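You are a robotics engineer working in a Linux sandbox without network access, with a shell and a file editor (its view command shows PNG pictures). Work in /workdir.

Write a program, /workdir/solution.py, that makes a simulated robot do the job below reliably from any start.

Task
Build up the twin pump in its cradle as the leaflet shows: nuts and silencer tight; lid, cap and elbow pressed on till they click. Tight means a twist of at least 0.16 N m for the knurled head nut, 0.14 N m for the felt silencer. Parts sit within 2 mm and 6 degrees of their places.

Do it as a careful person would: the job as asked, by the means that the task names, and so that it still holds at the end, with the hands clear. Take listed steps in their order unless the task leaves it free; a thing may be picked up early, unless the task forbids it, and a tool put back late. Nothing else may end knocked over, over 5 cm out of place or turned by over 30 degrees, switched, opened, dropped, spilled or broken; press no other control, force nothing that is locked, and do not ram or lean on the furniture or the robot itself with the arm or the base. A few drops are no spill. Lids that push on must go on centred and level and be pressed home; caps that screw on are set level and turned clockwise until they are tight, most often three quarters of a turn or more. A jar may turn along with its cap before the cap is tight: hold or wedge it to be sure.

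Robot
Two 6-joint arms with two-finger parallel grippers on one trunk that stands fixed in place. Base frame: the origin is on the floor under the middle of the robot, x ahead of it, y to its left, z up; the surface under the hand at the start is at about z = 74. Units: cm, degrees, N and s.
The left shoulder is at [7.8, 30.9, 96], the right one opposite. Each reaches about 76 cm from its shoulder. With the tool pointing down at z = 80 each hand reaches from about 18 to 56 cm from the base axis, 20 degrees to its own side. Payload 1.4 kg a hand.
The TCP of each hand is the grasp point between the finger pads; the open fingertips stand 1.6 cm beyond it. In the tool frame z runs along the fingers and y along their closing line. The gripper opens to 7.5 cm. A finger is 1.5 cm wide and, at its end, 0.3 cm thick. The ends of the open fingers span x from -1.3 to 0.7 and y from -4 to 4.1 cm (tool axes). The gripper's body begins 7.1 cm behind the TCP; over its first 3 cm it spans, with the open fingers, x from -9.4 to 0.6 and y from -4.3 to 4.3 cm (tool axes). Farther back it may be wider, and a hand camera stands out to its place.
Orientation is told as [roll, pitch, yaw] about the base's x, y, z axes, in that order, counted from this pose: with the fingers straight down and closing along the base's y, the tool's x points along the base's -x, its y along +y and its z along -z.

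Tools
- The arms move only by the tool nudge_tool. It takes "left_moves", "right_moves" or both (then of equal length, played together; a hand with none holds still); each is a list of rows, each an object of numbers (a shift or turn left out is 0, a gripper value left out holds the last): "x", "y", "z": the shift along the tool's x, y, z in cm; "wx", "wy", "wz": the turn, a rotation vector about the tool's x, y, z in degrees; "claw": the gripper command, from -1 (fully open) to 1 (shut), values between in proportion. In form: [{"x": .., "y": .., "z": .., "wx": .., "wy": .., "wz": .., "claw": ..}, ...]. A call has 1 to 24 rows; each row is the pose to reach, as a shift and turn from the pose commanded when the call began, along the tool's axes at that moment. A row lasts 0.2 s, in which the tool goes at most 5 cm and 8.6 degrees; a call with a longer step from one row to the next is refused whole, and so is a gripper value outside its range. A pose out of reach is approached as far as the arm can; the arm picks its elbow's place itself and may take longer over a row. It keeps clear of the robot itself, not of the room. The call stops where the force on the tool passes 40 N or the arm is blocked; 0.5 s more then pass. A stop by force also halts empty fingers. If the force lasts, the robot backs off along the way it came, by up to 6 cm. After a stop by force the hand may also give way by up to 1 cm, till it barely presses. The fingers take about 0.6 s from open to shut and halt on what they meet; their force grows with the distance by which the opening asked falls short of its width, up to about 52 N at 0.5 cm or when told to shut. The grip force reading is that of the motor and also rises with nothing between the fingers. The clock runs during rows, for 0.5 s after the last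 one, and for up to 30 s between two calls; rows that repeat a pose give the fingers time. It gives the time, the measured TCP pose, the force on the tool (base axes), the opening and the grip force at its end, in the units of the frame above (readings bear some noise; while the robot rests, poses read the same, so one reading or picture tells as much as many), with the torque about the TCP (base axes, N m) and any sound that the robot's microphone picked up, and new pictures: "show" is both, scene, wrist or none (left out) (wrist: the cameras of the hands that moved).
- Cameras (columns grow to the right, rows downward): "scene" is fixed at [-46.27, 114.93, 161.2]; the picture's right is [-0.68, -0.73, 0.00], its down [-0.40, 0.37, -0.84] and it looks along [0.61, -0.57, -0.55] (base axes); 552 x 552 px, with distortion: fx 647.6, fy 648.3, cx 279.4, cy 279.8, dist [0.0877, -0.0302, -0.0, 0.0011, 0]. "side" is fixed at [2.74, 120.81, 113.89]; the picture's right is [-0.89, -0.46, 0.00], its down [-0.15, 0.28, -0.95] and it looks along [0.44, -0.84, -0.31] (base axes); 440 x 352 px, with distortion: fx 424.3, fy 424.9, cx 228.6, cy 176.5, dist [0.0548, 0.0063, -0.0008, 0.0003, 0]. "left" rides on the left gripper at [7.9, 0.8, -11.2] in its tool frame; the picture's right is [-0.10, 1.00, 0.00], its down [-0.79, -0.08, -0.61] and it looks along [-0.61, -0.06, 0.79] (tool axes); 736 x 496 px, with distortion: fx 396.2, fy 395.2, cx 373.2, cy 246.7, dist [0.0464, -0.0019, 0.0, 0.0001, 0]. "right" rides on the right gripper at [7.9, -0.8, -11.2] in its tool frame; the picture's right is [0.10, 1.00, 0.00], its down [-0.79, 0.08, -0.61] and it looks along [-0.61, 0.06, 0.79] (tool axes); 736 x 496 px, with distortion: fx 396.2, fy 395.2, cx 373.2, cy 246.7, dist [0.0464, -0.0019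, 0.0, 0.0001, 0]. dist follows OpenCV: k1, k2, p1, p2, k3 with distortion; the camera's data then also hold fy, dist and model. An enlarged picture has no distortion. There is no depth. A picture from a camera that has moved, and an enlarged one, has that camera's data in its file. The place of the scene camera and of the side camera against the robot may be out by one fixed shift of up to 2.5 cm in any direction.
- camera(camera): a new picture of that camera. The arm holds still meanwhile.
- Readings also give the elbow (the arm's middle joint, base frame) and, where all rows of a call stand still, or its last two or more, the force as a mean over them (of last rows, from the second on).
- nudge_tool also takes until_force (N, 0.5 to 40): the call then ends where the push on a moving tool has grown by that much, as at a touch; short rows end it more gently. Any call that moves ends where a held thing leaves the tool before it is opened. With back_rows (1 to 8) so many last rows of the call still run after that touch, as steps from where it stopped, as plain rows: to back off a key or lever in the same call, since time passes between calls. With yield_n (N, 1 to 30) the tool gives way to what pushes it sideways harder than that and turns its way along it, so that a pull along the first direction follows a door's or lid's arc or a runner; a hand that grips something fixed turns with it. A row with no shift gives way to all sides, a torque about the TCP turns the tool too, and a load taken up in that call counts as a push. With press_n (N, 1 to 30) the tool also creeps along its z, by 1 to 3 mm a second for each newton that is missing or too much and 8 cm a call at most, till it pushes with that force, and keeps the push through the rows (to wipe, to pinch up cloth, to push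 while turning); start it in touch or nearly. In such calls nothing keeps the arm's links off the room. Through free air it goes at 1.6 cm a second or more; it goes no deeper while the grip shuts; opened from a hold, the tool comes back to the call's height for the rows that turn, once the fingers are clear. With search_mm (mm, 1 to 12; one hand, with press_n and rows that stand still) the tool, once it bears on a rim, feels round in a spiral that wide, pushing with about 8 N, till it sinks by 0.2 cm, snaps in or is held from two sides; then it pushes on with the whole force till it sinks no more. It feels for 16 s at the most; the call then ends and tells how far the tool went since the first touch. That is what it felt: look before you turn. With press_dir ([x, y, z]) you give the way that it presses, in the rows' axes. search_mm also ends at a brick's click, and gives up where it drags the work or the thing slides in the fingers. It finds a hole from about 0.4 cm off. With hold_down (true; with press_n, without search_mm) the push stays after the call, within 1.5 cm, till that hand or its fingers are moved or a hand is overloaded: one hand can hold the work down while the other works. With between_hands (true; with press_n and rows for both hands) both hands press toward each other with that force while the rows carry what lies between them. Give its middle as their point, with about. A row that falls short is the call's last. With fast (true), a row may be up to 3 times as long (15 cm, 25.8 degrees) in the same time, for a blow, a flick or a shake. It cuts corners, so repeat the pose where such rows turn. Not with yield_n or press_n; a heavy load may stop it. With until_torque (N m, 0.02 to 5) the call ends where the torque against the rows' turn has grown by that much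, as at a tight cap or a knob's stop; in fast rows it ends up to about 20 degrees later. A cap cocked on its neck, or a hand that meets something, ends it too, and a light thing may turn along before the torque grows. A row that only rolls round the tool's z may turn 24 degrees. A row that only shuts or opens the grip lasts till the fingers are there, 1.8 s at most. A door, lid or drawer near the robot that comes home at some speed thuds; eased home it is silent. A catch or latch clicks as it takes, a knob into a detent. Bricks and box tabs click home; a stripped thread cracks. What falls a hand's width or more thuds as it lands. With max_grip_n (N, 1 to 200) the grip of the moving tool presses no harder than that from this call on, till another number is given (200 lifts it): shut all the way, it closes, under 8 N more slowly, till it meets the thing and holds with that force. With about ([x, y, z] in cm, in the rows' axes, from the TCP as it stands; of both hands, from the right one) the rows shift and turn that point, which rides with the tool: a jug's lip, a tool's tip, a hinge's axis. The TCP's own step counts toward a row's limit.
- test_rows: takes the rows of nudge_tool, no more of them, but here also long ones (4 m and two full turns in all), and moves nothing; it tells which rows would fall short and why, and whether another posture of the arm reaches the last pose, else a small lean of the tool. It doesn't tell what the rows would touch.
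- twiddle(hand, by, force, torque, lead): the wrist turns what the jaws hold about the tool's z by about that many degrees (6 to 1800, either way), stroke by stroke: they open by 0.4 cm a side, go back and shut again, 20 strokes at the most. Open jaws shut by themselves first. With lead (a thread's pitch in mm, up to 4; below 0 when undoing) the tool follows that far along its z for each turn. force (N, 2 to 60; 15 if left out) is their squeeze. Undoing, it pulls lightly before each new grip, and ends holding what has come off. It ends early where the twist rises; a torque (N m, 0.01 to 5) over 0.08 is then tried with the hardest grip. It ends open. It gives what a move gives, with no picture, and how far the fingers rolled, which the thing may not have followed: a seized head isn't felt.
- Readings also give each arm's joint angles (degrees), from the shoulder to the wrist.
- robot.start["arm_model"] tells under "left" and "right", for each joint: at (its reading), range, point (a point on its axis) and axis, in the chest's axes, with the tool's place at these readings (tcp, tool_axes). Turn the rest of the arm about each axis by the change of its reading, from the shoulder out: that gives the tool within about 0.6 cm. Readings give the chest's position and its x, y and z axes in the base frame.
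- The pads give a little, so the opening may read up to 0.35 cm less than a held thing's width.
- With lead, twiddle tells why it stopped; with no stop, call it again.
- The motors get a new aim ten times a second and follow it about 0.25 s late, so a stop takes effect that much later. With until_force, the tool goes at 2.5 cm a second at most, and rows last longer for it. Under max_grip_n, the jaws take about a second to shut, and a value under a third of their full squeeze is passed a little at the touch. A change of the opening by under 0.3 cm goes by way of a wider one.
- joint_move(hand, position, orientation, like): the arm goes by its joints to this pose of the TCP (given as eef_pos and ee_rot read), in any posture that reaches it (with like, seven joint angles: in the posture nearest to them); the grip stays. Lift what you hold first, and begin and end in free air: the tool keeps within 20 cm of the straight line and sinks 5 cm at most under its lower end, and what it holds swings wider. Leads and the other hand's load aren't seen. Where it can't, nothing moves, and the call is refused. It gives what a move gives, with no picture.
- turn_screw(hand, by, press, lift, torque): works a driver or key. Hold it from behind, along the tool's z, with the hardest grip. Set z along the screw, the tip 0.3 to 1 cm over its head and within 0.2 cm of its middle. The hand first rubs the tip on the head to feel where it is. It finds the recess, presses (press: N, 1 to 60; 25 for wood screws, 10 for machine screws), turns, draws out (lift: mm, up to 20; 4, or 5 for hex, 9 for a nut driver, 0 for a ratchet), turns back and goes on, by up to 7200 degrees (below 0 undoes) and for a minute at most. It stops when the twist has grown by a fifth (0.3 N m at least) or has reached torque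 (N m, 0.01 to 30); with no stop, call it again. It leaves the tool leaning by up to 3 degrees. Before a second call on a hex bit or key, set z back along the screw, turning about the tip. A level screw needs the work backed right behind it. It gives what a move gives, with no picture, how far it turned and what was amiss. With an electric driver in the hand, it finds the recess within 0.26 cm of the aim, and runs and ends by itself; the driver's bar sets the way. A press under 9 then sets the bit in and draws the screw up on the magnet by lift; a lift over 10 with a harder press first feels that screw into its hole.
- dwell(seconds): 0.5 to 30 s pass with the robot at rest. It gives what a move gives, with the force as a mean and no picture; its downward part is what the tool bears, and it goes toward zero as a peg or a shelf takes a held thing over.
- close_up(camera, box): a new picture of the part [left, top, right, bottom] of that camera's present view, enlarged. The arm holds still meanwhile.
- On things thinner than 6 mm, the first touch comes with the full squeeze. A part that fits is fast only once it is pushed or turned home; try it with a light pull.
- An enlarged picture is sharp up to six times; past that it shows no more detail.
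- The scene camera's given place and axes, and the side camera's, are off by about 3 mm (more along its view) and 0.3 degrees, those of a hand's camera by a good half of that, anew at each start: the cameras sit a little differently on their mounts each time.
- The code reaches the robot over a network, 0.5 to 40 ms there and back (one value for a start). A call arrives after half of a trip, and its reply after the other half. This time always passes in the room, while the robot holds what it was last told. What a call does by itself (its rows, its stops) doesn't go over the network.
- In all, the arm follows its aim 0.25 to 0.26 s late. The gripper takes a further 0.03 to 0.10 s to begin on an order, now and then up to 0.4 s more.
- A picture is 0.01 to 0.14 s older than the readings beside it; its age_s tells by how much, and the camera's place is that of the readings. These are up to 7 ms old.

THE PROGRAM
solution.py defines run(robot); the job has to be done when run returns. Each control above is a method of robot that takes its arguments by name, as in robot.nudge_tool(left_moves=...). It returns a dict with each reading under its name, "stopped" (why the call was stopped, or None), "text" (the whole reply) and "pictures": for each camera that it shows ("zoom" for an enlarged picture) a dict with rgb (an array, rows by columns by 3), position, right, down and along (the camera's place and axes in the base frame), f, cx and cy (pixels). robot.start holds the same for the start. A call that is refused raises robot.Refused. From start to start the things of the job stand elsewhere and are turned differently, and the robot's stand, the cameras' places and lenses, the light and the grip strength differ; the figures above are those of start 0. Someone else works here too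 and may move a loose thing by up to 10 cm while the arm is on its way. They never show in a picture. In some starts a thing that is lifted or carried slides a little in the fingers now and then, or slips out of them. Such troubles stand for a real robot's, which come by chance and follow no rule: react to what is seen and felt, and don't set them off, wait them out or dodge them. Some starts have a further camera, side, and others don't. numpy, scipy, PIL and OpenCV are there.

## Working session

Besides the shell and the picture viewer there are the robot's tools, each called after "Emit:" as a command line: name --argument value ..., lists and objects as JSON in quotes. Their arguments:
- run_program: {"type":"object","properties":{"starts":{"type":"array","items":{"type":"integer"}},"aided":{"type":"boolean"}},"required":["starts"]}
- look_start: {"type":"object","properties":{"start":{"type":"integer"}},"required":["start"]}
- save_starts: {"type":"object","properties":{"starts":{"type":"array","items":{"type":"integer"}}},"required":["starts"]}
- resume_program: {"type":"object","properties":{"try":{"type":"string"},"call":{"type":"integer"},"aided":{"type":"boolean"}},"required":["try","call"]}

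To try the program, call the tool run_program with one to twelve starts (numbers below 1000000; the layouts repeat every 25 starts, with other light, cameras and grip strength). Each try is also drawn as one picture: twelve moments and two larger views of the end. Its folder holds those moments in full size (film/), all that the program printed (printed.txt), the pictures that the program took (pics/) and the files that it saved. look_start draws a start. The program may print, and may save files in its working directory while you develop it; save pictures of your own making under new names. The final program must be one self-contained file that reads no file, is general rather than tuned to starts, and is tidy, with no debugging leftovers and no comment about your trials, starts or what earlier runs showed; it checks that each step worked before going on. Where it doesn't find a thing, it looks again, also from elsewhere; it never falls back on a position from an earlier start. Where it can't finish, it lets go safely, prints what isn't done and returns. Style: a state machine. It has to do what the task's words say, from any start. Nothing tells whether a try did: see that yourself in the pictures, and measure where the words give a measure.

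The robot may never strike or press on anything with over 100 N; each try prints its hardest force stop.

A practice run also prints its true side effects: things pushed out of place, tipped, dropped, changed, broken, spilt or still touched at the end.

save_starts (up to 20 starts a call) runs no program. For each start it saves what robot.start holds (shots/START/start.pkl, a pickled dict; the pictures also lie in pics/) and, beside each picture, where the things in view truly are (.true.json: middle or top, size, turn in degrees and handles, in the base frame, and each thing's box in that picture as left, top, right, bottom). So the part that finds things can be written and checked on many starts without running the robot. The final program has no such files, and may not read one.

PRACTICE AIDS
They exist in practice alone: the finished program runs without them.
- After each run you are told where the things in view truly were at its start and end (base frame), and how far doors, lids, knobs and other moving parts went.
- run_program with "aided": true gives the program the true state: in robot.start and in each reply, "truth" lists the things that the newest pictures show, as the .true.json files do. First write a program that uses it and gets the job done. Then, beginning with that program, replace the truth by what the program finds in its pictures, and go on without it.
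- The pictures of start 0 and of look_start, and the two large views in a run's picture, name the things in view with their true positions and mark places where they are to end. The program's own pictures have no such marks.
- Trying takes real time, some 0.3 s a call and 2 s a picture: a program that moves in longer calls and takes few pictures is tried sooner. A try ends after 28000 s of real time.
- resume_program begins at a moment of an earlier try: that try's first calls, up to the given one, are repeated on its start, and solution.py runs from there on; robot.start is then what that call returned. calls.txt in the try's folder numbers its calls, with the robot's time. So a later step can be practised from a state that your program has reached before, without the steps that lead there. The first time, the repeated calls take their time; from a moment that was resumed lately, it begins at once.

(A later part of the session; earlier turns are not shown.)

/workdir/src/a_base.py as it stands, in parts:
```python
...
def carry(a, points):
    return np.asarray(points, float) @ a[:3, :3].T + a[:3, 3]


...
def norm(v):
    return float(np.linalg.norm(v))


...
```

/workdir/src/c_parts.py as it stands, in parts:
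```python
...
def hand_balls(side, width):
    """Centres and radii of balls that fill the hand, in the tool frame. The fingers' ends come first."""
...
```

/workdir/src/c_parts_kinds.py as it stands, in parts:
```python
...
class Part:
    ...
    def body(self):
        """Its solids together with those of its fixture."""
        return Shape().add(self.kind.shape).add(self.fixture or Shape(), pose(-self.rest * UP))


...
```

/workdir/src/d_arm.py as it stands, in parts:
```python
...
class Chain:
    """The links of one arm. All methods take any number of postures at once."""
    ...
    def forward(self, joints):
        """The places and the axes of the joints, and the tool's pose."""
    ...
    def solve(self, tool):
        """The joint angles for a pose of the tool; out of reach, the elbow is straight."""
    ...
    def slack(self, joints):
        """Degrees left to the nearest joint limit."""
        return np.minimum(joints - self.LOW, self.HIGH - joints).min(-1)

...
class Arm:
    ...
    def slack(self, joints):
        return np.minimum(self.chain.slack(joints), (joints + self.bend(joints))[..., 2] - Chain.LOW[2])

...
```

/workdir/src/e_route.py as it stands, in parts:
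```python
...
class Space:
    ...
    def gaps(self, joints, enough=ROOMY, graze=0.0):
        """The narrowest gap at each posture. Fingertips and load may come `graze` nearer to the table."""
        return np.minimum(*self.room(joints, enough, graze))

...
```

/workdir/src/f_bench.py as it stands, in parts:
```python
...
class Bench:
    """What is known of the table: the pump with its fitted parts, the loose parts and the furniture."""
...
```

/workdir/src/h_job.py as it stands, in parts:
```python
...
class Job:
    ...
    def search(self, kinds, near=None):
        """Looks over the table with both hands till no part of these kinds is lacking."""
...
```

```bash
cd /workdir && cat src/h_job.py dev.py load.py tools/lg.sh; cat solution.py
```

```text
# ---------------------------------------------------------------- the job

class Step:
    """One part of the leaflet and its seat in the pump's frame."""

    def __init__(self, kind, x, y, z, yaw=0.0):
        self.kind, self.seat = kind, pose([x, y, z], yaw=yaw)
        self.clear = max(kind.lead + 1.5, 19.5 - z if abs(y) > 3 else 0)
        self.tilts = (0, 10, 20, 30, 40) if kind in (NUT, ELBOW, SILENCER) else (0, 10, 20)


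def leaflet_steps():
    steps = [Step(CAPACITOR, 6, 0, 7.85), Step(LID, -4.5, 0, 10.1), Step(CAP, 6, 0, 13.35)]
    for kind, z in ((SLEEVE, 10.7), (PLATE, 13.93), (REED, 14.9), (GASKET, 14.9)):
        steps += [Step(kind, 0, y, z) for y in BANKS]
    steps += [Step(BLACK_HEAD, 0, 6, 15.2), Step(SILVER_HEAD, 0, -6, 15.2, 180)]
    steps += [Step(NUT, x, y, 17.39) for y in BANKS for x in STUDS]
    return steps + [Step(ELBOW, 0, -7.2, 16.63), Step(SILENCER, 0, 7.2, 16.66), Step(PIPE, 0, 0, 16.5)]


class Plan:
    """Which hand takes which part how, where it brings it, and the state that does so."""

    def __init__(self, cost, hand, part, grasp, target, then):
        self.cost, self.hand, self.part, self.grasp, self.target, self.then = cost, hand, part, grasp, target, then


class Planner:
    """Finds ways to get a part to its seat: straight, by way of a place on the table, or after dragging it nearer."""

    TILTS = range(-30, 56, 5)

    def __init__(self, bench, fitter, step):
        self.bench, self.fitter, self.hands, self.kind = bench, fitter, (fitter, fitter.other), step.kind
        self.seatings = []
        seats, obstacles = self.kind.alike(step.seat), bench.obstacles()
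        for grasp in self.kind.grasps(step.tilts):
            tools = withdrawn(grasp.tool(bench.gauge.pump @ seats), 1, 0.6)
            costs = fitter.rate(tools, grasp.loose, obstacles, 20, step.clear, 0.05)
            if np.isfinite(costs.min()):
                self.seatings.append((costs.min() + 0.04 * abs(grasp.tilt), grasp, seats[np.argmin(costs)]))

    def plan(self):
        """The best plan for any of the loose parts of the kind, or None."""
        for way in (self.direct, self.staged, self.dragged):
            plans = [plan for part in self.bench.loose if part.kind is self.kind
                     for plan in way(part, self.bench.obstacles(part))]
            if plans:
                return min(plans, key=lambda plan: plan.cost)
        return None

    def direct_costs(self, poses, obstacles):
        """For each pose of the part, the cost of seating it from there."""
        return np.min([cost + self.fitter.pick_costs(self.kind, grasp, poses, obstacles)[0]
                       for cost, grasp, _ in self.seatings], 0)

    def remoteness(self, poses):
        """How far each pose is beyond the fitter's easy reach."""
        return np.maximum(np.linalg.norm((poses[..., :3, 3] - self.fitter.chain.foot)[..., :2], axis=-1) - 42, 0)

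    def direct(self, part, obstacles):
        for cost, grasp, seat in self.seatings:
            cost += self.fitter.pick_costs(self.kind, grasp, part.level[None], obstacles)[0][0]
            if np.isfinite(cost):
                yield Plan(cost, self.fitter, part, grasp, seat, "bring")

    def staged(self, part, obstacles):
        kind, takes = self.kind, []
        for hand, grasp in itertools.product(self.hands, kind.grasps(self.TILTS)):
            cost = hand.pick_costs(kind, grasp, part.level[None], obstacles)[0][0]
            if np.isfinite(cost):
                takes.append((cost + 0.03 * abs(grasp.tilt), hand, grasp))
        grid, free = self.bench.floor(2.0)
        spots = upright_poses(grid[free], [0], TABLE)
        room = obstacles.gaps(spots[:, :3, 3] + 0.5 * UP, kind.radius, 4.0)
        spots, room = spots[room > 1.0], room[room > 1.0]
        halfway = []
        for cost, hand, grasp in sorted(takes, key=lambda take: take[0])[:6]:
            far = np.linalg.norm((spots[:, :3, 3] - hand.chain.foot)[:, :2], axis=1)
            way = np.linalg.norm(spots[:, :3, 3] - part.place, axis=1)
            worth = room - 0.2 * self.remoteness(spots) - 0.2 * np.maximum(np.abs(far - 36 - 0.35 * grasp.tilt) - 8, 0)
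            best = np.argsort(0.02 * way - worth)[:30]
            poses = upright_poses(spots[best, :3, 3], range(0, kind.period or 1, 20), TABLE)
            puts, ways = hand.pick_costs(kind, grasp, poses, obstacles)
            puts += 0.01 * np.linalg.norm(poses[:, :3, 3] - part.place, axis=1)
            poses, ways, puts = (values[np.isfinite(puts)] for values in (poses, ways, puts))
            if len(poses):
                totals = cost + puts + self.direct_costs(poses, obstacles)
                if np.isfinite(totals.min()):
                    return [Plan(totals.min(), hand, part, grasp, ways[np.argmin(totals)], "stage")]
                totals = cost + puts + 0.3 * self.remoteness(poses)
                if self.remoteness(poses[np.argmin(totals)]) < self.remoteness(part.pose) - 4:
                    halfway.append(Plan(totals.min() + 10, hand, part, grasp, ways[np.argmin(totals)], "stage"))
        return halfway

    def dragged(self, part, obstacles):
        kind = self.kind
        if part.rest or kind.rim is None:
            return
        shifts = np.array([length * level_dir(angle) for angle in range(0, 360, 15) for length in (3, 5, 7, 10)])
        track = carry(part.level, kind.bulk) + shifts[:, None, None] * np.linspace(0, 1, 8)[:, None, None]
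        gaps = obstacles.gaps(track, 0.0, 2.5).min(2)
        free = (gaps > np.minimum(gaps[:, :1] - 0.1, 1.0)).all(1) & (track[:, -1, :, 0].min(1) > Bench.NEAR_EDGE + 2)
        shifts, gaps = shifts[free], gaps[free]
        if not len(shifts):
            return
        ends = upright_poses(part.place + shifts, [yaw_of(part.pose)], TABLE)
        for hand in self.hands:
            if norm((part.place - hand.chain.foot)[:2]) > 78:
                continue
            later = np.min([hand.pick_costs(kind, grasp, ends, obstacles)[0] + 0.06 * grasp.tilt
                            for grasp in kind.grasps([0, 15, 30, 40])], 0)
            far = np.linalg.norm((ends[:, :3, 3] - hand.chain.foot)[:, :2], axis=1)
            totals = np.minimum(later, 6 + 0.3 * np.abs(far - 40)) + 0.05 * np.linalg.norm(shifts, axis=1) - 0.5 * gaps.min(1)
            best = np.inf
            for k in np.argsort(totals)[:40]:
                if totals[k] + 1.5 > best:
                    break
                cost, hook = hand.hook(part, shifts[k], obstacles)
                if totals[k] + cost < best:
                    best = totals[k] + cost
                    yield Plan(best, hand, part, hook, shifts[k], "drag")


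class Job:
    """The state machine. Each state is a method that returns the name of the next one."""

    ROUNDS = 14

    def __init__(self, robot):
        self.robot = robot
        self.bench = Bench(Gauge())
        self.hands = [Hand(robot, side, self.bench) for side in ("left", "right")]
        for hand, other in zip(self.hands, self.hands[::-1]):
            hand.other = other
        self.steps = leaflet_steps()
        self.fitter = self.plan = None
        self.rounds = 0
        self.state = "prepare"

    def run(self):
        while self.state:
            self.advance()

    def advance(self):
        try:
            self.state = getattr(self, self.state)()
        except (Trouble, self.robot.Refused) as trouble:
            print("%s: %s" % (self.state, trouble))
            self.state = "recover"

    @property
    def step(self):
        return self.steps[0]

    def lacking(self):
        """The kinds of which fewer parts are known than are still needed."""
        needed, known = [step.kind for step in self.steps], [part.kind for part in self.bench.loose]
        return [kind for kind in KINDS if known.count(kind) < needed.count(kind)]

    def use(self, hand):
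        hand.other.park()
        return hand

    # -- getting to know the bench

    def prepare(self):
        for hand in self.hands:
            hand.leave(0, max(100 - hand.tool[2, 3], 1))
            hand.park()
            hand.find_mount()
        return "find_pump"

    def find_pump(self):
        for camera in ("scene", "side"):
            for picture in (self.robot.start["pictures"].get(camera), None):
                if picture is None and camera not in self.robot.start["pictures"]:
                    continue
                view = View(picture or self.robot.camera(camera=camera)["pictures"][camera])
                fit = self.bench.find_pump(view, view.stated)
                if fit:
                    self.bench.place_pump(view.stated @ fit.pose)
                    self.bench.note_leaflet(view, self.bench.gauge.pump @ inverse(fit.pose), Shape())
                    return "calibrate"
        raise Trouble("the pump is not in sight")

    def calibrate(self):
        """Learns each arm's errors by looking at the pump from several sides."""
        pump = self.bench.gauge.pump
        self.fitter = self.hands[0 if pump[1, 3] > 0 else 1]
        marks = carry(pump, np.r_[dots(11, (4, 8), (4, 3), (0, 0)), dots(18, (3.4, 6)), dots(1, (6, 11))])
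        for hand in (self.fitter, self.fitter.other):
            postures = self.use(hand).outlooks(400)
            worth = np.sqrt(hand.sees(postures, marks, Shape(), 55.0)).sum(1)
            seen = 0
            for _ in range(7):
                joints = postures[np.argmax(worth)]
                worth *= 1 - np.exp(-(np.linalg.norm(postures - joints, axis=1) / 60) ** 2)
                hand.travel(joints)
                seen += hand.see_pump(hand.picture(), None, 4, 2500)
                if seen == 3:
                    break
            else:
                raise Trouble("the pump doesn't show to the %s hand" % hand.side)
        return "survey"

    def survey(self):
        self.search(KINDS)
        self.bench.note_fixtures()
        return "choose"

    def search(self, kinds, near=None):
        """Looks over the table with both hands till no part of these kinds is lacking."""
        grid, free = self.bench.floor(2.0)
        cells = grid[free] + UP
        need = np.ones(len(cells)) if near is None else 0.02 + (np.linalg.norm(cells - near, axis=1) < 13)
        offers = {}
        for hand in self.hands:
            postures = hand.outlooks()
            offers[hand] = postures, hand.sees(postures, cells, self.bench.blinds())
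        last = next((hand for hand in self.hands if hand is getattr(self.plan, "hand", None)), self.fitter.other)
        for _ in range(24):
            wanted = [kind for kind in self.lacking() if kind in kinds]
            if not wanted:
                return
            gains = {hand: offers[hand][1] @ need * (1 if hand is last else 0.5) for hand in self.hands}
            last = max(self.hands, key=lambda hand: gains[hand].max())
            joints, values = (offer[np.argmax(gains[last])] for offer in offers[last])
            need *= 1 - 0.95 * np.sqrt(values)
            self.use(last).travel(joints, Arm.OPEN)
            view = last.picture()
            last.see_pump(view)
            self.bench.note_leaflet(view, last.camera, last.cover())
            self.bench.scan(view, last.camera, last.cover(), self.lacking())

    # -- planning

    def choose(self):
        if not self.steps:
            return "finish"
        self.rounds += 1
        if self.rounds > self.ROUNDS:
            return "give_up"
        kind = self.step.kind
        if not any(part.kind is kind for part in self.bench.loose):
            self.search([kind])
            return "choose"
        self.plan = Planner(self.bench, self.fitter, self.step).plan()
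        if self.plan is None:
            raise Trouble("no way to take the %s" % kind.name)
        return "approach"

    # -- moving parts

    def approach(self):
        plan, hand, part = self.plan, self.use(self.plan.hand), self.plan.part
        if plan.then != "drag":
            part.pose = hand.pick_costs(part.kind, plan.grasp, part.level[None], self.bench.obstacles(part))[1][0]
        hand.travel(hand.joints_for(withdrawn(plan.grasp.tool(part.level), 1.5, Hand.CLEAR)), plan.grasp.wide)
        if not hand.see_part(part, 0.6):
            self.bench.loose.remove(part)
            self.search([part.kind], part.place)
            return "choose"
        return "drag" if plan.then == "drag" else "take"

    def drag(self):
        hand, part = self.plan.hand, self.plan.part
        hand.drag(part, self.plan.grasp, self.plan.target)
        if not hand.see_part(part, 1.2):
            self.bench.loose.remove(part)
            self.search([part.kind], part.place)
        return "choose"

    def take(self):
        self.plan.hand.pick(self.plan.part, self.plan.grasp)
        return self.plan.then

    def stage(self):
        self.plan.hand.put(self.plan.target)
        return "choose"

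    def bring(self):
        hand, seat = self.fitter, self.plan.target
        hand.travel(hand.joints_for(shifted(self.bench.gauge.pump @ seat, self.step.clear * UP) @ inverse(hand.hold)))
        view = hand.picture()
        hand.see_hold(view)
        hand.see_pump(view)
        return "insert"

    def insert(self):
        hand, seat, kind = self.fitter, self.plan.target, self.step.kind
        for _ in range(4):
            hand.settle(shifted(self.bench.gauge.pump @ seat, hand.over(seat) * UP) @ inverse(hand.hold),
                        hand.hold[:3, 3], 0.12, 0.5, 1.5, 3)
            hand.slide(shifted(self.bench.gauge.pump @ seat, (kind.lead + 0.6) * UP) @ inverse(hand.hold), 1.0)
            hand.line_up(seat, kind.lead + 0.45)
            clicks = hand.clicks
            hand.enter(seat, 0.6 if kind is GASKET else -0.6, 18 if kind.fastening == "click" else 7)
            if kind.fastening == "click":
                if hand.clicks > clicks:
                    return "release"
            elif kind.fastening == "screw":
                if hand.over(seat) < kind.lead - 0.2:
                    return "screw"
            elif hand.over(seat) < (0.65 if kind is GASKET else 0.3):
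                return "release"
            hand.leave(9, kind.lead + 1 - hand.over(seat), 0.8)
        raise Trouble("the %s doesn't go on" % kind.name)

    def screw(self):
        self.fitter.twiddle(1800, 1.0, 0.22)
        return "release"

    def release(self):
        hand = self.fitter
        self.plan.part.pose = inverse(self.bench.gauge.pump) @ hand.tool @ hand.hold
        hand.let_go(20, self.step.clear)
        return "check"

    def check(self):
        hand, part, seat = self.fitter, self.plan.part, self.plan.target
        hand.grip(min(self.plan.grasp.width + 3, Arm.OPEN))
        view = hand.zoom(carry(self.bench.gauge.pump @ seat, part.kind.hull), 36.0)
        part.pose = seat
        hand.see_pump(view, part)
        cover = hand.cover().add(self.bench.assembly(), inverse(hand.camera) @ self.bench.gauge.pump)
        fit, _ = hand.sight(view, part.kind.shape, self.bench.gauge.pump @ seat, spread([0.08, 0.08, 0.4], 1.5), cover, True)
        part.pose = inverse(self.bench.gauge.pump) @ hand.camera @ fit.pose
        self.bench.fitted.append(part)
        self.steps.pop(0)
        self.rounds = 0
        return "choose"

    def recover(self):
        hand = self.plan.hand
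        if hand.part and not hand.holds:
            part, hand.part = hand.part, None
            hand.grip(hand.grasp.wide, 2)
            hand.grip(hand.grasp.wide, 1)
            self.bench.loose.append(part)
            return "choose"
        return "give_up"

    def give_up(self):
        print("Not done: " + ", ".join(step.kind.name for step in self.steps))
        return None

    def finish(self):
        for hand in self.hands:
            hand.park()
        return None


def run(robot):
    Job(robot).run()
"""dev wrapper: logs, checkpoints, overlays. solution.py = `from dev import *` + settings while developing"""
from load import *
import load, traceback, io
class Tap:
    def __init__(s,robot,count=0): s.r=robot; s.start=robot.start; s.Refused=robot.Refused; s.n=count; s.t=robot.start['time_s']; s.texts=open('texts.txt','w'); s.truth=None
    def __getattr__(s,name):
        def f(**kw):
            try: o=getattr(s.r,name)(**kw)
            finally: s.n+=1
            s.t=o.get('time_s',s.t)
            if name not in('camera','close_up'): s.texts.write('#%d %s %s\n%s\n'%(s.n,name,{k:(len(v) if 'moves' in k else v) for k,v in kw.items()},o['text'])); s.texts.flush()
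            return o
        return f
TAP=[None]; LOG=[None]
def log(*a):
    LOG[0].write('%4d %6.1f '%(TAP[0].n,TAP[0].t)+' '.join(np.array2string(x,precision=2,suppress_small=True,max_line_width=200) if isinstance(x,np.ndarray) else '%.2f'%x if isinstance(x,float) else str(x) for x in a)+'\n'); LOG[0].flush()
class P(pickle.Pickler):
    def persistent_id(s,o):
        if isinstance(o,Tap): return 'robot'
        if isinstance(o,Kind): return 'kind:'+o.name
        if o is load.HOLDER: return 'HOLDER'
        if o is load.STAND: return 'STAND'
class U(pickle.Unpickler):
    def persistent_load(s,i): return TAP[0] if i=='robot' else [k for k in KINDS if k.name==i[5:]][0] if i.startswith('kind') else getattr(load,i)
def wrapm(cls,name,after):
    old=getattr(cls,name)
    def new(s,*a,**k):
        r=old(s,*a,**k); after(s,r,*a,**k); return r
    setattr(cls,name,new)
NAMES={id(k.shape):k.name for k in KINDS}; QUIET=[0]
def fit_log(f,r,*a,**k):
    if QUIET[0] or not TAP[0]: return
    n=NAMES.get(id(f.shape),'pump' if len(f.shape.solids)>5 else 'other'); log('   fit',n,f.score,f.count,f.offset)
    os.makedirs('ov',exist_ok=True); cv2.imwrite('ov/%04d_%s.jpg'%(TAP[0].n,n.replace(' ','_')),overlay(f)[...,::-1],[1,85])
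wrapm(Fit,'run',fit_log)
_scan=Bench.scan
def scan(s,*a):
    QUIET[0]=1
    try: _scan(s,*a)
    finally: QUIET[0]=0
    if TAP[0]: log('   scan',len(s.loose))
Bench.scan=scan
wrapm(Arm,'settle',lambda s,r,goal,point=(0,0,0),*a,**k: log('   settle',r,s.miss(goal,point)))
wrapm(Arm,'grip',lambda s,r,w,*a,**k: log('   grip',float(w),'->',s.width,r[s.side+'_finger_force']))
def rel(s):
    if s.part is None: return (s.tool@[0,0,1.5,1])[:3]
    T=inverse(s.gauge.pump)@s.tool@s.hold; return np.r_[T[:3,3],turn_of(T@pose(yaw=-yaw_of(T)))[:2],yaw_of(T)]
wrapm(Hand,'sink',lambda s,r,d,*a: log('   sink',float(d),float(r),rel(s),s.force,s.clicks))
wrapm(Arm,'bear',lambda s,r,f,*a: log('   bear',f,rel(s),s.force,s.clicks))
wrapm(Hand,'twiddle',lambda s,r,*a: log('   twiddle',rel(s),s.reply['text'][:400]))
wrapm(Hand,'see_hold',lambda s,r,*a: log('   hold',step_of(inverse(s.grasp.hold)@s.hold)))
_creep=Arm.creep
def creep(s,goal,point,scales,*a,**k):
    m=s.miss(goal,point); ch=s.best_change(m,point,scales); j=s.joints.copy(); a0=s.aim.copy(); _creep(s,goal,point,scales,*a,**k)
    with open('creep.txt','a') as f: f.write(json.dumps([TAP[0].n,s.side]+[x.round(3).tolist() for x in (m,ch,j,a0,s.aim,s.joints,s.miss(goal,point))])+'\n')
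Arm.creep=creep
def describe(job):
    p=job.plan
    if job.state=='approach' and p: return '%s %s at %s tilt %s cost %.1f -> %s'%(p.hand.side,p.part.kind.name,p.part.place[:2].round(1),p.grasp.tilt if p.grasp else '',p.cost,'seat' if p.then=='bring' else 'drag %s'%p.target[:2].round(1) if p.then=='drag' else p.target[:2,3].round(1))
    return ''
def dev_run(robot,resume=None,setup=None,until=None):
    """resume=(try folder, call)"""
    TAP[0]=Tap(robot,resume[1] if resume else 0); LOG[0]=open('log.txt','w'); os.makedirs('ck',exist_ok=True)
    if resume:
        job=U(open('/workdir/runs/%s/ck/%d.pkl'%resume,'rb')).load()
    else: job=Job(TAP[0])
    if setup: setup(job)
    t0=time.process_time()
    while job.state:
        for h in job.hands: h.lens._slopes=h.lens._distances=h.lens._colours=None; h.lens.rgb=None; h.reply={k:v for k,v in h.reply.items() if k!='pictures'}
        P(open('ck/%d.pkl'%TAP[0].n,'wb')).dump(job)
        if until and until(job): break
        log(job.state.upper(),job.steps[0].kind.name if job.steps else '',describe(job),'cpu %.0f'%(time.process_time()-t0))
        n=len(job.bench.fitted)
        try: job.advance()
        except Exception: traceback.print_exc(); log(traceback.format_exc()); break
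        if len(job.bench.fitted)>n: p=job.bench.fitted[-1]; log('FITTED',p.kind.name,np.r_[p.place,turn_of(p.pose@pose(yaw=-yaw_of(p.pose)))[:2],yaw_of(p.pose)])
    print('fitted',len(job.bench.fitted),'pump',job.bench.gauge.pump[:3,3] if job.bench.leaflets is not None else '')
    return job
"""dev: loads src modules into one namespace"""
import glob,os,pickle,sys,time,json
for _f in sorted(glob.glob('/workdir/src/*.py')):
    exec(compile(open(_f).read(),_f,'exec'),globals())
def overlay(fit,where=None,img=None,col=None,scale=1):
    where=fit.pose if where is None else where
    img=cv2.resize(fit.view.rgb,None,fx=scale,fy=scale,interpolation=cv2.INTER_CUBIC) if img is None else img
    P,T=fit.visible(where)
    if len(P):
        px,n,_=fit.linearise(where,P,T); pl,w=fit.view.peaks(px,n,5,fit.shape.contrast); ok=(w*np.exp(-.5*(pl/1.2)**2)).max(1)>0.25
        for p,o in zip(px,ok):
            cv2.circle(img,tuple(int(round(((v+.5)*scale-.5)*8)) for v in p),9,col or ((0,255,255) if o else (255,0,255)),-1,cv2.LINE_AA,3)
    return img
def sheet(imgs,out,cols=2,scale=1.0,labels=None):
    imgs=[cv2.resize(i,None,fx=scale,fy=scale,interpolation=cv2.INTER_AREA) for i in imgs]
    h=max(i.shape[0] for i in imgs); w=max(i.shape[1] for i in imgs)
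    W=np.zeros((h*((len(imgs)+cols-1)//cols),w*cols,3),np.uint8)
    for k,i in enumerate(imgs):
        y,x=(k//cols)*h,(k%cols)*w; W[y:y+i.shape[0],x:x+i.shape[1]]=i
        if labels: cv2.putText(W,str(labels[k]),(x+3,y+14),0,.45,(255,255,0),1,cv2.LINE_AA)
    cv2.imwrite(out,W[...,::-1])
np.set_printoptions(precision=2,suppress=True,linewidth=170)
#!/bin/bash
# short view of a run's log: lg.sh RUN [from [to]]
R=$(ls -d /workdir/runs/$1* | head -1); cat $R/printed.txt
awk -v a=${2:-0} -v b=${3:-99999} '$1>=a && $1<=b' $R/log.txt | grep -vE "settle True|   grip|   fit (cap|lid|slee|valve|reed|gask|black|silv|nut|elb|sil|pipe)[a-z ]* (0\.[89]|1\.0)|fit pump 0\.[89]|CHOOSE|RELEASE|CHECK" | sed -E 's/ +/ /g; s/cpu [0-9]+//; s/^ ?([0-9]+) [0-9.]+ /\1 /; s/\[ /[/g' | cut -c1-260
import sys; sys.path[:0]=['/workdir/scratch','/workdir']
from dev import *
ST=int(os.getcwd().split('start')[-1])
def body(robot):
    job=dev_run(robot,until=lambda j:True); out=[]; R=np.random.default_rng(0)
    for h in job.hands:
        h.regain(); h.follow(h.line(h.tool,pose([44,h.chain.foot[1],104],leaning(0,0))))
    for n in range(420):
        h=job.hands[n%4==3]; sw=R.uniform(-75,75); tilt=R.choice([0,0,R.uniform(-30,50)]); roll=R.uniform(-110,110); rot=leaning(sw+R.normal()*12,tilt)@turn([0,0,roll])
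        f=h.chain.foot*[1,1,0]; down=n%3==0
        if down: r=R.uniform(14,32); P=[f+r*level_dir(sw)+z*UP for z in np.linspace(100,76,21)]
        else: z=R.choice([R.uniform(75,86),R.uniform(75,108)]); P=[f+r*level_dir(sw)+z*UP for r in np.linspace(36,12,21)]
        T=[pose(f+38*level_dir(sw)+100*UP,rot)]+[pose(p,rot) for p in P]
        back=inverse(h.chain.tool(h.aim)); rows=[dict(zip(("x","y","z","wx","wy","wz"),map(float,step_of(back@t)))) for t in T]
        try: o=robot.test_rows(**{h.side+'_moves':rows}); out.append((h.side,np.array(T),o['text']))
        except robot.Refused as e: print(e)
    pickle.dump(out,open('body.pkl','wb'))
def nut(robot):
    from nutx import yaws_free,st,arc,cur,look
    job=dev_run(robot,('020_start2',858),until=lambda j:True); h=job.fitter; seat=job.plan.target; g=job.plan.grasp; kind=NUT
    spot=h.gauge.pump@seat; Y=yaws_free(h,job,g,spot); log('yaws',Y); z=h.over(seat); st(h,'start')
    tight=False
    for k in range(12):
        y=cur(h)
        while y>Y.min()+3 and not tight:
            y1=max(y-55,Y.min()); tight=not h.follow(arc(h,g,spot,y,y1,z),4.0,push=3.0,until_torque=0.25); y=y1; z=min(h.over(seat),z); st(h,'turn')
        if tight:
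            for i in range(14):
                h.send([h.aim+[0,0,0,0,0,0.8*np.sign(arc(h,g,spot,cur(h),cur(h)-5,z)[-1,5]-h.joints[5])]]); st(h,'tighten')
        h.relax(); part,h.part=h.part,None; h.grip(g.wide); st(h,'open')
        h.follow(arc(h,g,spot,cur(h),Y.max(),z+0.3),4.0); st(h,'back')
        z=look(h,job,kind,seat); spot=h.gauge.pump@seat
        if tight and z<0.12: break
        tight=False
        h.settle(shifted(g.tool(pose(spot[:3,3],yaw=Y.max())),(z+0.1)*UP),h.TIPS,0.12,0.15,1.5,4); h.grip(0.0); h.part=part; h.hold=g.hold; st(h,'shut')
def run(robot):
    if ST==20: return body(robot)
    if ST==2: return nut(robot)
    job=dev_run(robot,until=lambda j:j.state=='choose')
    S={s.kind:s for s in leaflet_steps()}
    for k in {3:(BLACK_HEAD,PLATE),21:(BLACK_HEAD,),13:(BLACK_HEAD,NUT,REED),6:(BLACK_HEAD,)}[ST]:
        for rnd in range(2):
            part=max([p for p in job.bench.loose if p.kind is k],key=lambda p:min(norm(p.place-h.chain.foot) for h in job.hands))
            plans=list(Planner(job.bench,job.fitter,S[k]).dragged(part,job.bench.obstacles(part)))
            if not plans: log('no plan',k.name); break
            job.plan=min(plans,key=lambda p:p.cost); job.state='approach'; log(describe(job),yaw_of(part.pose),(inverse(job.plan.grasp.hold)@[0,0,1.5,1])[:3],job.plan.grasp.tool(part.pose)[2,:3])
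            job.advance(); p0=part.pose.copy()
            if job.state!='drag': log(job.state); break
            job.advance(); log('DRAGGED',k.name,job.plan.target,part.place-p0[:3,3],yaw_of(part.pose)-yaw_of(p0),job.state,part in job.bench.loose)
            if part in job.bench.loose and norm(part.place-p0[:3,3])>0.6*norm(job.plan.target): break
```

```bash
cd /workdir && cat scratch/nutx.py && ./py -c "
import pickle,collections,re
d=pickle.load(open('runs/021_start20/body.pkl','rb'))
print(len(d))
for s,T,t in d[:6]: print(s,T[1][:3,3].round(1),T[-1][:3,3].round(1),t[:900]); print()
" 2>&1 | head -80; cat py
```

```text
from dev import *
def yaws_free(h,job,grasp,spot):
    yaws=np.arange(-180,181,10)+heading(spot[:3,3]-h.chain.foot)
    tools=np.array([grasp.tool(pose(spot[:3,3],yaw=y)) for y in yaws])
    ok=np.isfinite(h.rate(tools,grasp.wide,job.bench.obstacles(),20,1.0,0.05))
    return yaws[ok]
def st(h,tag):
    r=h.reply; T=inverse(h.gauge.pump)@h.tool
    lag=h.aim-h.joints-h.sag; J=h.rates(h.TIPS); Jm=np.r_[J[:3]*np.degrees(1)/100,J[3:]]
    W=np.linalg.solve(Jm.T,lag*h.STIFFNESS)
    log(tag,(T@[0,0,1.5,1])[:3],'yaw %.1f'%(yaw_of(T@pose(rotation=DOWNWARD))),'lag',lag,'W',W[[0,1,2,5]],'tq %.2f'%r[h.side+'_ft_torque'][2],'F',h.force,'w %.2f'%h.width,r[h.side+'_finger_force'],(r['stopped'] or '')[:60],r['text'].partition('heard:')[2][:20].split('\n')[0])
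def arc(h,grasp,spot,y0,y1,z):
    return h.joints_for(np.array([shifted(grasp.tool(pose(spot[:3,3],yaw=y)),z*UP) for y in np.linspace(y0,y1,int(abs(y1-y0)/3)+2)[1:]]))
def cur(h): return yaw_of(h.tool@pose(rotation=DOWNWARD))
def look(h,job,kind,seat):
    view=h.zoom(carry(h.gauge.pump@seat,kind.hull*2.5),50.0); h.see_pump(view,Part(kind,seat))
    cover=h.cover().add(job.bench.assembly(),inverse(h.camera)@h.gauge.pump)
    fit,_=h.sight(view,kind.shape,h.gauge.pump@seat,spread([.08,.08,.4],[1.5,1.5,.1]),cover,True)
    p=inverse(h.gauge.pump)@h.camera@fit.pose; log('NUT AT',p[:3,3],tilt_of(p),fit.score); return p[2,3]-seat[2,3]
420
left [ 34.5  40.7 100. ] [34.5 40.7 76. ] every row is in reach

left [40.6 39.9 84. ] [17.5 33.3 84. ] left hand would fall short: row 1, 22 (row 1: joint 4 at its end (1 is at the shoulder); short by 6.1 cm and 4.0 degrees; no clear posture reaches the last pose from here)

left [18.3 -3.8 81. ] [10.1 18.7 81. ] left hand would fall short: row 3, 4, 5, 6, 7, 8, 9, 10, 11, 12, 13, 14, 15, 16, 17, 18, 19, 20, 21, 22 (row 3: the arm would meet the robot's body; short by 0.9 cm and 0.0 degrees; no clear posture reaches the last pose from here)

right [ 14.3 -53.7 100. ] [ 14.3 -53.7  76. ] right hand would fall short: row 1 (row 1: joint 4 at its end (1 is at the shoulder); short by 3.4 cm and 8.0 degrees; another posture of the arm reaches the last pose)

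left [40.3 19.2 87.8] [17.4 26.4 87.8] left hand would fall short: row 18, 19, 20, 21, 22 (row 18: the arm would meet the robot's body; short by 0.9 cm and 0.0 degrees; no clear posture reaches the last pose from here)

left [ 26.8   0.6 105.8] [ 12.9  20.2 105.8] every row is in reach

#!/bin/bash
PYTHONPATH=/workdir:/workdir/scratch:$PYTHONPATH exec python3 "$@"
```

View /workdir/start0/pics/000_scene.png

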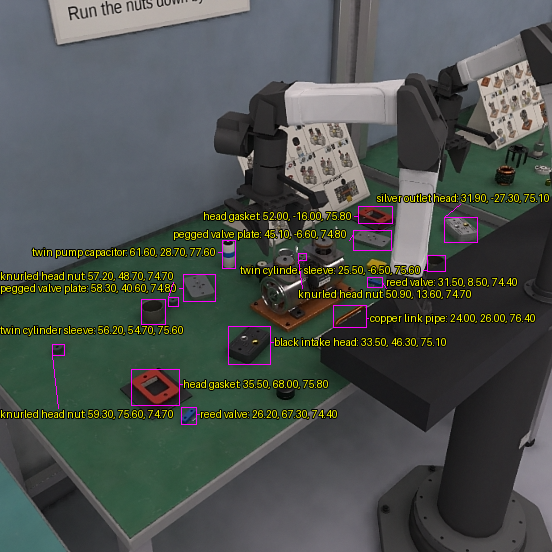

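```bash
cd /workdir && cat > scratch/body.py <<'E'
from load import *
import re
d=pickle.load(open('runs/021_start20/body.pkl','rb'))
rows=[]
for s,T,t in d:
    m=re.search(r'short: row ([\d, ]+) \(row (\d+): ([^;]+);',t)
    ch=Chain(s)
    J=ch.solve(T); sl=ch.slack(J)
    bad=set(int(x) for x in m.group(1).split(',')) if m else set()
    why=m.group(3) if m else ''
    # first row index>=2 of the trailing run of bad rows
    k=23
    while k-1 in bad and k>2: k-=1
    rows.append((s,T,J,sl,bad,why,k,int(m.group(2)) if m else 0))
import collections
print(collections.Counter(r[5] for r in rows))
ok=[];hit=[]
for s,T,J,sl,bad,why,k,first in rows:
    for i in range(1,22):
        if (i+1) not in bad: ok.append((s,T[i],J[i]))
    if k<=22 and k>2 and sl[k-1]>1 and ('body' in why or first==1): hit.append((s,T[k-1],J[k-1],why,T[k-2],J[k-2]))
print(len(ok),len(hit))
pickle.dump((ok,hit),open('scratch/bodyset.pkl','wb'))
slab=Bench.TRUNK
for s,T,J,why,T0,J0 in hit[:70]:
    c,r=hand_balls(s,7.5); C=carry(T,c); ch=Chain(s)
    g=slab.gaps(C,r,10); dp=np.linalg.norm((C-ch.foot)[:,:2],axis=1)-r; dp[C[:,2]<84]=99
    print(s[0],T[:3,3].round(1),'slab %.1f'%g.min(),c[g.argmin()].round(0),'ped %.1f'%dp.min(),c[dp.argmin()].round(0),C[dp.argmin()].round(0),J.round(0),why[:12])
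E
./py scratch/body.py
```

```text
Counter({'joint 4 at its end (1 is at the shoulder)': 219, "the arm would meet the robot's body": 145, '': 47, 'joint 3 at its end (1 is at the shoulder)': 4, 'joint 6 at its end (1 is at the shoulder)': 4, 'joint 3, 6 at its end (1 is at the shoulder)': 1})
5976 258
l [17.5 33.3 84. ] slab -0.3 [ 0. -4. -2.] ped 4.6 [  9.   1. -12.] [ 9. 35. 96.] [ -9. -16. 152.  44.  90. -18.] joint 4 at i
l [17.9 -2.7 81. ] slab -0.6 [ 0.  3. -8.] ped 24.0 [ -4.   0. -20.] [20.  6. 99.] [ 60.  15. 137.   1.  82.  57.] the arm woul
l [22.  25.  87.8] slab 0.8 [ 0. -4. -3.] ped 1.7 [ -4.   0. -20.] [  9.  26. 103.] [ 45. -73. 171.  36. 113. -20.] the arm woul
r [20.4 -6.5 84.2] slab -0.0 [ 0.  4. -2.] ped 17.2 [  9.  -1. -12.] [ 16. -14.  96.] [ 58.  18. 116.  46.  90.   5.] joint 4 at i
l [15.5  7.5 86.8] slab -0.9 [0. 4. 1.] ped 17.6 [ 0.  5. -8.] [14. 12. 95.] [ 57.   1. 130.  49.  90.  77.] the arm woul
l [27.8 17.3 76.2] slab -1.4 [-8. -5. -8.] ped 14.6 [ -4.   0. -20.] [18. 17. 94.] [ 46.  13. 161. -16.  99. -76.] the arm woul
l [12.1 46.9 79.9] slab -1.0 [-4. -5. -4.] ped 14.7 [ 0. -4. -3.] [12. 44. 84.] [-59.  26. 126.  56.  87. -75.] joint 4 at i
r [20.9 -5.8 84.4] slab -0.5 [ 0.  4. -3.] ped 13.0 [  9.  -1. -12.] [ 11. -16.  89.] [ 64.  -7. 149.   4. 103.  14.] the arm woul
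r [ 22.6 -27.3  79.1] slab -0.0 [ 0.  5. -8.] ped 11.2 [ 0.  5. -8.] [ 18. -25.  87.] [ 20.   3. 151.  27.  90. -45.] joint 4 at i
l [21.2 33.5 78.2] slab -1.7 [ 0. -5. -8.] ped 8.8 [ 0. -5. -8.] [16. 32. 86.] [  2.  -1. 157.  23.  90. -66.] the arm woul
l [18.5 46.1 84. ] slab -0.7 [ 0. -4.  1.] ped 16.1 [ 0. -4.  1.] [16. 43. 84.] [-44.  13. 126.  58.  86. -78.] joint 4 at i
r [27.8 -4.5 78. ] slab 0.1 [-8.  5. -8.] ped 26.7 [ 0.  5. -8.] [24. -8. 86.] [ 57.  30. 116.  34.  90. -82.] the arm woul
l [22.8 30.5 77. ] slab -1.0 [-8. -5. -8.] ped 10.1 [-2. -5. -8.] [18. 29. 85.] [ 12.   5. 157.  21.  89. -84.] the arm woul
l [28.5 33.6 76. ] slab -1.4 [  9.   1. -12.] ped 10.1 [  9.   1. -12.] [17. 35. 85.] [ -8.  11. 151.   1.  89. -10.] the arm woul
r [ 19.9 -44.9  81.6] slab -0.7 [ 0.  5. -8.] ped 11.8 [ -4.   0. -20.] [ 19. -37. 101.] [-30. -15. 161.  12.  99. -45.] the arm woul
l [21.6 30.  75.7] slab -1.5 [ 0.  5. -8.] ped 12.9 [  9.   1. -12.] [18. 22. 88.] [-14.   8. 158.  14.  90.  59.] the arm woul
r [ 16.7 -43.   80.6] slab -0.9 [-1. -5. -5.] ped 8.3 [  9.  -1. -12.] [ 15. -34.  93.] [-57.   1. 147.  31.  90.  27.] joint 4 at i
l [21.4  2.2 84.4] slab -0.4 [-3. -4. -2.] ped 25.9 [  9.   1. -12.] [25. 10. 97.] [ 67.  24. 108.  48.  90. -43.] joint 4 at i
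l [14.1 21.1 94.9] slab 7.2 [ 0. -4.  1.] ped 4.9 [-2. -5. -8.] [ 10.  25. 103.] [ 69. -36. 136.  80.  90. -82.] the arm woul
l [15.6 48.  78.6] slab -1.8 [-1. -5. -5.] ped 13.9 [ 0. -5. -8.] [15. 43. 86.] [-51.   9. 145.  26.  90. -61.] the arm woul
l [19.1 31.4 84.4] slab -1.2 [-1.  4.  1.] ped 7.5 [-7.  5. -5.] [14. 35. 92.] [-22.  -4. 144.  61.  92. 104.] joint 4 at i
l [23.5 19.5 79.3] slab -1.3 [ 0. -5. -8.] ped 11.0 [ -4.   0. -20.] [20. 25. 99.] [ 24. -12. 166.   2.  69. -53.] the arm woul
l [21.  41.7 84.4] slab -0.6 [-2.  4. -2.] ped 12.2 [ 0.  5. -8.] [17. 39. 92.] [-51.  -7. 144.  43.  90.  74.] the arm woul
l [20.1 15.2 84.9] slab -0.0 [ 0. -4. -1.] ped 10.1 [  9.   1. -12.] [15. 22. 97.] [ 47.   3. 133.  44.  90.  -1.] joint 4 at i
l [20.  23.2 78.6] slab -0.9 [-1. -5. -5.] ped 13.0 [ 0. -5. -8.] [17. 20. 87.] [ 35.  18. 139.  39.  89. -36.] joint 4 at i
l [19.8 34.1 85.9] slab 2.4 [0. 4. 0.] ped 5.1 [  9.   1. -12.] [11. 35. 98.] [-14. -12. 144.  48.  90. -10.] joint 4 at i
l [22.5  8.8 76. ] slab -1.0 [  9.   1. -12.] ped 18.2 [ -4.   0. -20.] [22. 16. 95.] [ 42.  15. 151.  -3.  88.  75.] the arm woul
l [16.9 43.3 88. ] slab -1.5 [-0. -4.  1.] ped 3.2 [ -4.   0. -20.] [ 12.  33. 105.] [-33. -59. 165.  43.  93. -86.] the arm woul
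r [17.5 -0.5 85.6] slab -1.3 [ 0. -4.  1.] ped 24.8 [-2. -5. -8.] [17. -6. 94.] [ 61.  16. 115.  49.  90.  87.] the arm woul
l [15.1 41.1 82.5] slab 0.4 [ 0. -4.  1.] ped 5.3 [  9.   1. -12.] [ 8. 37. 95.] [-47.  -7. 149.  38.  90. -12.] joint 4 at i
l [18.6 41.2 78.6] slab -1.2 [ 0.  3. -8.] ped 6.4 [  9.   1. -12.] [12. 36. 91.] [-43.   7. 148.  25.  90.   3.] joint 4 at i
r [ 21.6 -29.2  82.6] slab 0.2 [-0.  5. -4.] ped 9.7 [ 0.  5. -8.] [ 17. -27.  91.] [ 15.  -8. 150.  38.  90. -48.] joint 4 at i
l [10.3 42.5 90.7] slab 3.0 [ 0. -4.  1.] ped 2.8 [  9.   1. -12.] [  8.  34. 103.] [-72. -20. 138.  62.  90.   5.] joint 4 at i
l [18.8 13.8 86.8] slab -0.9 [ 0. -4.  1.] ped 14.3 [ 0. -5. -8.] [14. 16. 95.] [ 62.  -4. 135.  49.  90. -56.] the arm woul
r [ 13.3 -47.8  78.9] slab -1.0 [ 0. -5. -8.] ped 12.6 [ 0. -5. -8.] [ 10. -44.  87.] [-79.   6. 148.  26.  90.  62.] the arm woul
l [23.5 30.3 84.4] slab -1.3 [-1.  5. -5.] ped 6.2 [ -4.   0. -20.] [ 13.  37. 101.] [-37. -38. 171.  22.  64.  51.] the arm woul
l [20.1 32.9 82.4] slab -0.5 [-0.  5. -4.] ped 6.1 [  9.   1. -12.] [13. 27. 95.] [-19.  -8. 150.  38.  90.  26.] joint 4 at i
l [22.1 34.9 79.7] slab 0.5 [ 0. -5. -8.] ped 6.7 [  9.   1. -12.] [10. 37. 89.] [-14. -16. 164.  14.  86. -25.] the arm woul
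l [17.5  7.6 81. ] slab -0.4 [-1. -5. -5.] ped 18.9 [  9.   1. -12.] [ 9. 10. 93.] [ 55.  15. 129.  36.  90.  48.] the arm woul
l [20.5 21.4 79.8] slab -0.7 [-1.  5. -5.] ped 10.0 [ 0.  5. -8.] [16. 25. 88.] [ 17.  -2. 153.  29.  90.  66.] the arm woul
l [20.  12.  83.6] slab -0.3 [ 0. -4. -3.] ped 12.4 [  9.   1. -12.] [15. 19. 96.] [ 51.  10. 129.  41.  90.   5.] joint 4 at i
l [23.9 33.2 97.6] slab 10.0 [ 0. -4.  1.] ped 2.1 [  9.   1. -12.] [  9.  32. 101.] [-28. -49. 141.  51.  70.  -4.] the arm woul
r [ 18.4 -17.1  86.8] slab -0.9 [0. 4. 1.] ped 8.0 [  9.  -1. -12.] [ 14. -25.  99.] [ 48.  -5. 136.  49.  90.  -7.] joint 4 at i
l [25.  22.5 79.2] slab 0.7 [-7. -5. -5.] ped 15.1 [-4. -5. -8.] [20. 21. 88.] [ 33.  14. 138.  40.  89. -87.] joint 4 at i
l [20.2 36.5 83.8] slab 1.6 [ 0.  4. -3.] ped 5.5 [  9.   1. -12.] [12. 34. 96.] [-23.  -6. 145.  41.  90.  -4.] joint 4 at i
l [23.1  5.2 78.4] slab -0.9 [-7. -5. -5.] ped 26.5 [-1. -5. -5.] [21.  7. 85.] [ 59.  42.  97.  62.  83. -76.] joint 4 at i
l [21.   6.8 79.7] slab 0.1 [ 0. -5. -8.] ped 17.3 [  9.   1. -12.] [15. 13. 92.] [ 55.  24. 120.  36.  90.  11.] joint 4 at i
r [ 22.2 -17.6  83.2] slab -0.4 [-3.  4. -3.] ped 13.5 [ 0.  5. -8.] [ 18. -21.  91.] [ 49.  -3. 143.  40.  90. -77.] the arm woul
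r [ 22.6 -14.3  80.8] slab -0.0 [-1.  5. -5.] ped 16.3 [  9.  -1. -12.] [ 23. -23.  93.] [ 50.  12. 134.  34.  90. -35.] joint 4 at i
l [21.6 28.9 75.8] slab -1.7 [ 0. -5. -8.] ped 13.7 [ -4.   0. -11.] [22. 25. 87.] [ 18.   8. 158.  14.  90. -61.] the arm woul
l [21.4 20.7 79.3] slab -0.5 [ 0.  5. -8.] ped 11.2 [ 0.  5. -8.] [17. 24. 87.] [ 18.   1. 152.  27.  90.  73.] the arm woul
l [18.9 32.6 90.7] slab 3.1 [0. 4. 1.] ped 3.2 [  9.   1. -12.] [ 11.  29. 103.] [-16. -20. 138.  62.  90.  13.] joint 4 at i
l [16.9  9.6 86.8] slab -0.9 [ 0. -4.  1.] ped 16.4 [ 0. -5. -8.] [14. 14. 95.] [ 72.  -0. 131.  49.  90. -71.] the arm woul
l [26.7  3.5 78. ] slab -0.5 [-8. -5. -8.] ped 27.0 [ 0. -5. -8.] [22.  7. 86.] [ 59.  32. 113.  36.  90. -67.] the arm woul
r [ 21.4 -32.6  82.9] slab -0.3 [-0. -5. -4.] ped 9.1 [ 0. -5. -8.] [ 16. -33.  91.] [-24. -11. 151.  40.  90.  58.] the arm woul
l [18.1 46.5 85.5] slab -0.7 [ 0. -4. -1.] ped 12.7 [ 0. -5. -8.] [15. 41. 93.] [-42. -11. 144.  40.  91. -65.] the arm woul
l [14.7 49.8 80.7] slab -2.8 [ 0.  5. -8.] ped 8.7 [ -4.   0. -20.] [ 6. 42. 98.] [-87. -15. 173. -10.  77.  62.] the arm woul
l [19.1 28.8 88.7] slab 1.0 [ 0. -4.  1.] ped 6.2 [-2. -5. -8.] [14. 28. 97.] [ 24. -30. 148.  62.  90. -80.] the arm woul
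l [23.8 10.5 77.2] slab -1.6 [ 0. -5. -8.] ped 14.4 [  6.   1. -12.] [18. 21. 85.] [ 50.   8. 159. -19.  89. -15.] the arm woul
l [11.4 47.7 83.2] slab -1.0 [-1. -4. -3.] ped 11.7 [ 0. -5. -8.] [11. 42. 91.] [-61.  -5. 146.  40.  90. -65.] the arm woul
r [ 19.6 -18.2  83.2] slab -0.3 [ 0. -4. -3.] ped 11.2 [ 0. -5. -8.] [ 16. -22.  91.] [ 28.  -7. 147.  40.  90.  67.] the arm woul
l [19.7 39.7 85.9] slab -0.9 [0. 4. 1.] ped 9.7 [  9.   1. -12.] [17. 31. 98.] [-44.  -9. 141.  47.  90.  36.] joint 4 at i
l [17.9 42.9 86.8] slab -0.9 [ 0. -4.  1.] ped 10.6 [-2. -5. -8.] [15. 38. 95.] [-33. -16. 144.  51.  90. -81.] the arm woul
l [21.5 20.8 77.3] slab -1.4 [ 0. -5. -8.] ped 11.3 [  9.   1. -12.] [19. 29. 89.] [ 38.  11. 147.  22.  90. -30.] joint 4 at i
r [ 10.9 -46.1  85.2] slab -1.1 [0. 4. 0.] ped 9.8 [  9.  -1. -12.] [  4. -41.  97.] [-66.  -7. 141.  45.  90. -27.] joint 4 at i
l [11.3 45.9 87.3] slab -0.3 [0. 4. 1.] ped 10.1 [ 0.  5. -8.] [10. 41. 95.] [-86. -16. 143.  53.  90.  73.] the arm woul
l [24.7 25.5 81.4] slab -0.7 [-7. -5. -5.] ped 9.4 [-8. -5. -8.] [15. 24. 89.] [  26.   -8.  153.   35.   90. -111.] the arm woul
l [22.6 37.  79.1] slab -0.4 [ 0. -5. -8.] ped 10.5 [-4. -5. -8.] [18. 32. 87.] [ -9.  -2. 156.  26.  90. -91.] the arm woul
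l [24.6 25.3 79.7] slab -0.1 [-8. -5. -8.] ped 12.4 [-2. -5. -8.] [19. 25. 88.] [ 27.   1. 150.  28.  90. -80.] the arm woul
r [ 22.3 -34.2  75.4] slab -1.0 [ 0. -5. -8.] ped 12.9 [  9.  -1. -12.] [ 20. -26.  88.] [-27.  12. 155.  13.  90.  54.] the arm woul
```

```bash
cd /workdir && cat > scratch/body2.py <<'E'
from load import *
ok,hit=pickle.load(open('scratch/bodyset.pkl','rb'))
slab=Bench.TRUNK
def m(s,T,J):
    c,r=hand_balls(s,7.5); C=carry(T,c); ch=Chain(s)
    pl=ch.forward(J)[0]
    g=slab.gaps(C,r,10).min()
    dp=np.linalg.norm((C-ch.foot)[:,:2],axis=1)-r; dp[C[:,2]<84]=99
    a,b=pl[1],pl[2]; t=np.clip((C-a)@(b-a)/((b-a)@(b-a)),0,1); du=np.linalg.norm(C-a-t[:,None]*(b-a),axis=1)-r
    return g,dp.min(),du.min()
H=np.array([m(s,T,J)+tuple(J) for s,T,J,*_ in hit])
sel=H[:,0]>1.0
print(H[sel][np.argsort(-H[sel,1])].round(1))
O=np.array([m(*x)+tuple(x[2]) for x in ok])
print(np.percentile(O[:,1],[0,.5,1,2,5]),np.percentile(O[:,2],[0,.5,1,2,5]),np.percentile(O[:,0],[0,.5,1,2,5]))
E
./py scratch/body2.py
```

```text
[[  2.6   6.4   4.5  22.4  -1.6 143.2  38.5  90.    1.3]
 [  8.6   6.4   4.4 -22.9 -33.9 147.1  32.2  83.2   1.2]
 [  1.    6.2   4.3  24.3 -30.  147.8  62.2  90.  -79.6]
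 [  3.    6.1   4.7   5.5  -2.5 147.9  34.6  90.   18.6]
 [  2.9   6.1   5.4 -14.  -44.7 159.1  35.7 103.1 -24.4]
 [  2.3   5.6   3.8 -19.   -4.1 146.   38.1  90.   -5.1]
 [  1.6   5.5   3.6 -23.5  -5.8 144.6  41.2  90.   -4.1]
 [  2.7   5.3   3.5 -16.7  -7.9 142.7  45.2  90.   -1.1]
 [  2.6   5.3   3.3 -12.4  -5.1 145.4  39.7  90.    8.8]
 [  3.9   5.2   3.4  -1.5  -8.1 142.7  45.3  90.    6.9]
 [  1.5   5.2   4.3  72.7 -12.9 136.4  56.5  90.   -0.9]
 [  3.8   5.2   3.2  -4.9  -5.3 145.   40.3  90.    2.5]
 [  3.5   5.2   3.8  55.1 -33.7 143.7  70.   90.  -74.1]
 [  1.8   5.2   3.5 -85.7 -31.1 146.6  64.4  90.   66.2]
 [  1.5   5.2   4.5  67.8 -15.5 138.2  57.2  90.  -10.1]
 [  3.6   5.1   3.8 -39.4 -42.1 144.9  63.3  89.8 -53.1]
 [  2.4   5.1   3.7 -13.6 -12.2 144.   48.2  90.  -10.4]
 [  4.5   4.9   4.1  51.6 -42.9 143.4  65.2  85.1  49.6]
 [  7.2   4.9   4.8  68.8 -35.7 136.1  79.6  90.  -82.2]
 [  3.3   4.9   4.3 -27.5 -29.7 143.4  49.1  89.9  21.1]
 [ 10.    4.4   4.  -53.  -53.3 144.7  41.   93.   15.6]
 [  1.3   4.3   3.8 -15.7  -1.6 151.4  30.2  90.   -3.5]
 [  5.2   4.    3.7 -36.9 -49.9 144.   67.4  74.7  26.5]
 [  1.8   4.    5.    2.2 -41.5 164.8  27.2  85.9  23.4]
 [  5.8   3.6   3.7  82.9 -50.6 145.3  70.6 110.  -54.5]
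 [  3.1   3.2   3.4 -15.6 -20.  137.7  62.3  90.   12.6]
 [  3.    2.8   3.  -72.3 -19.7 137.5  62.2  90.    4.6]
 [ 10.    2.1   3.3 -27.9 -49.1 140.8  50.8  69.6  -3.9]
 [ 10.    1.3   4.   47.6 -60.6 140.5  57.1  88.2  18.1]]
[-3.34  3.16  4.2   5.23  7.17] [3.75 4.72 5.11 5.78 7.19] [-1.75 -0.63 -0.35  0.05  0.56]
```

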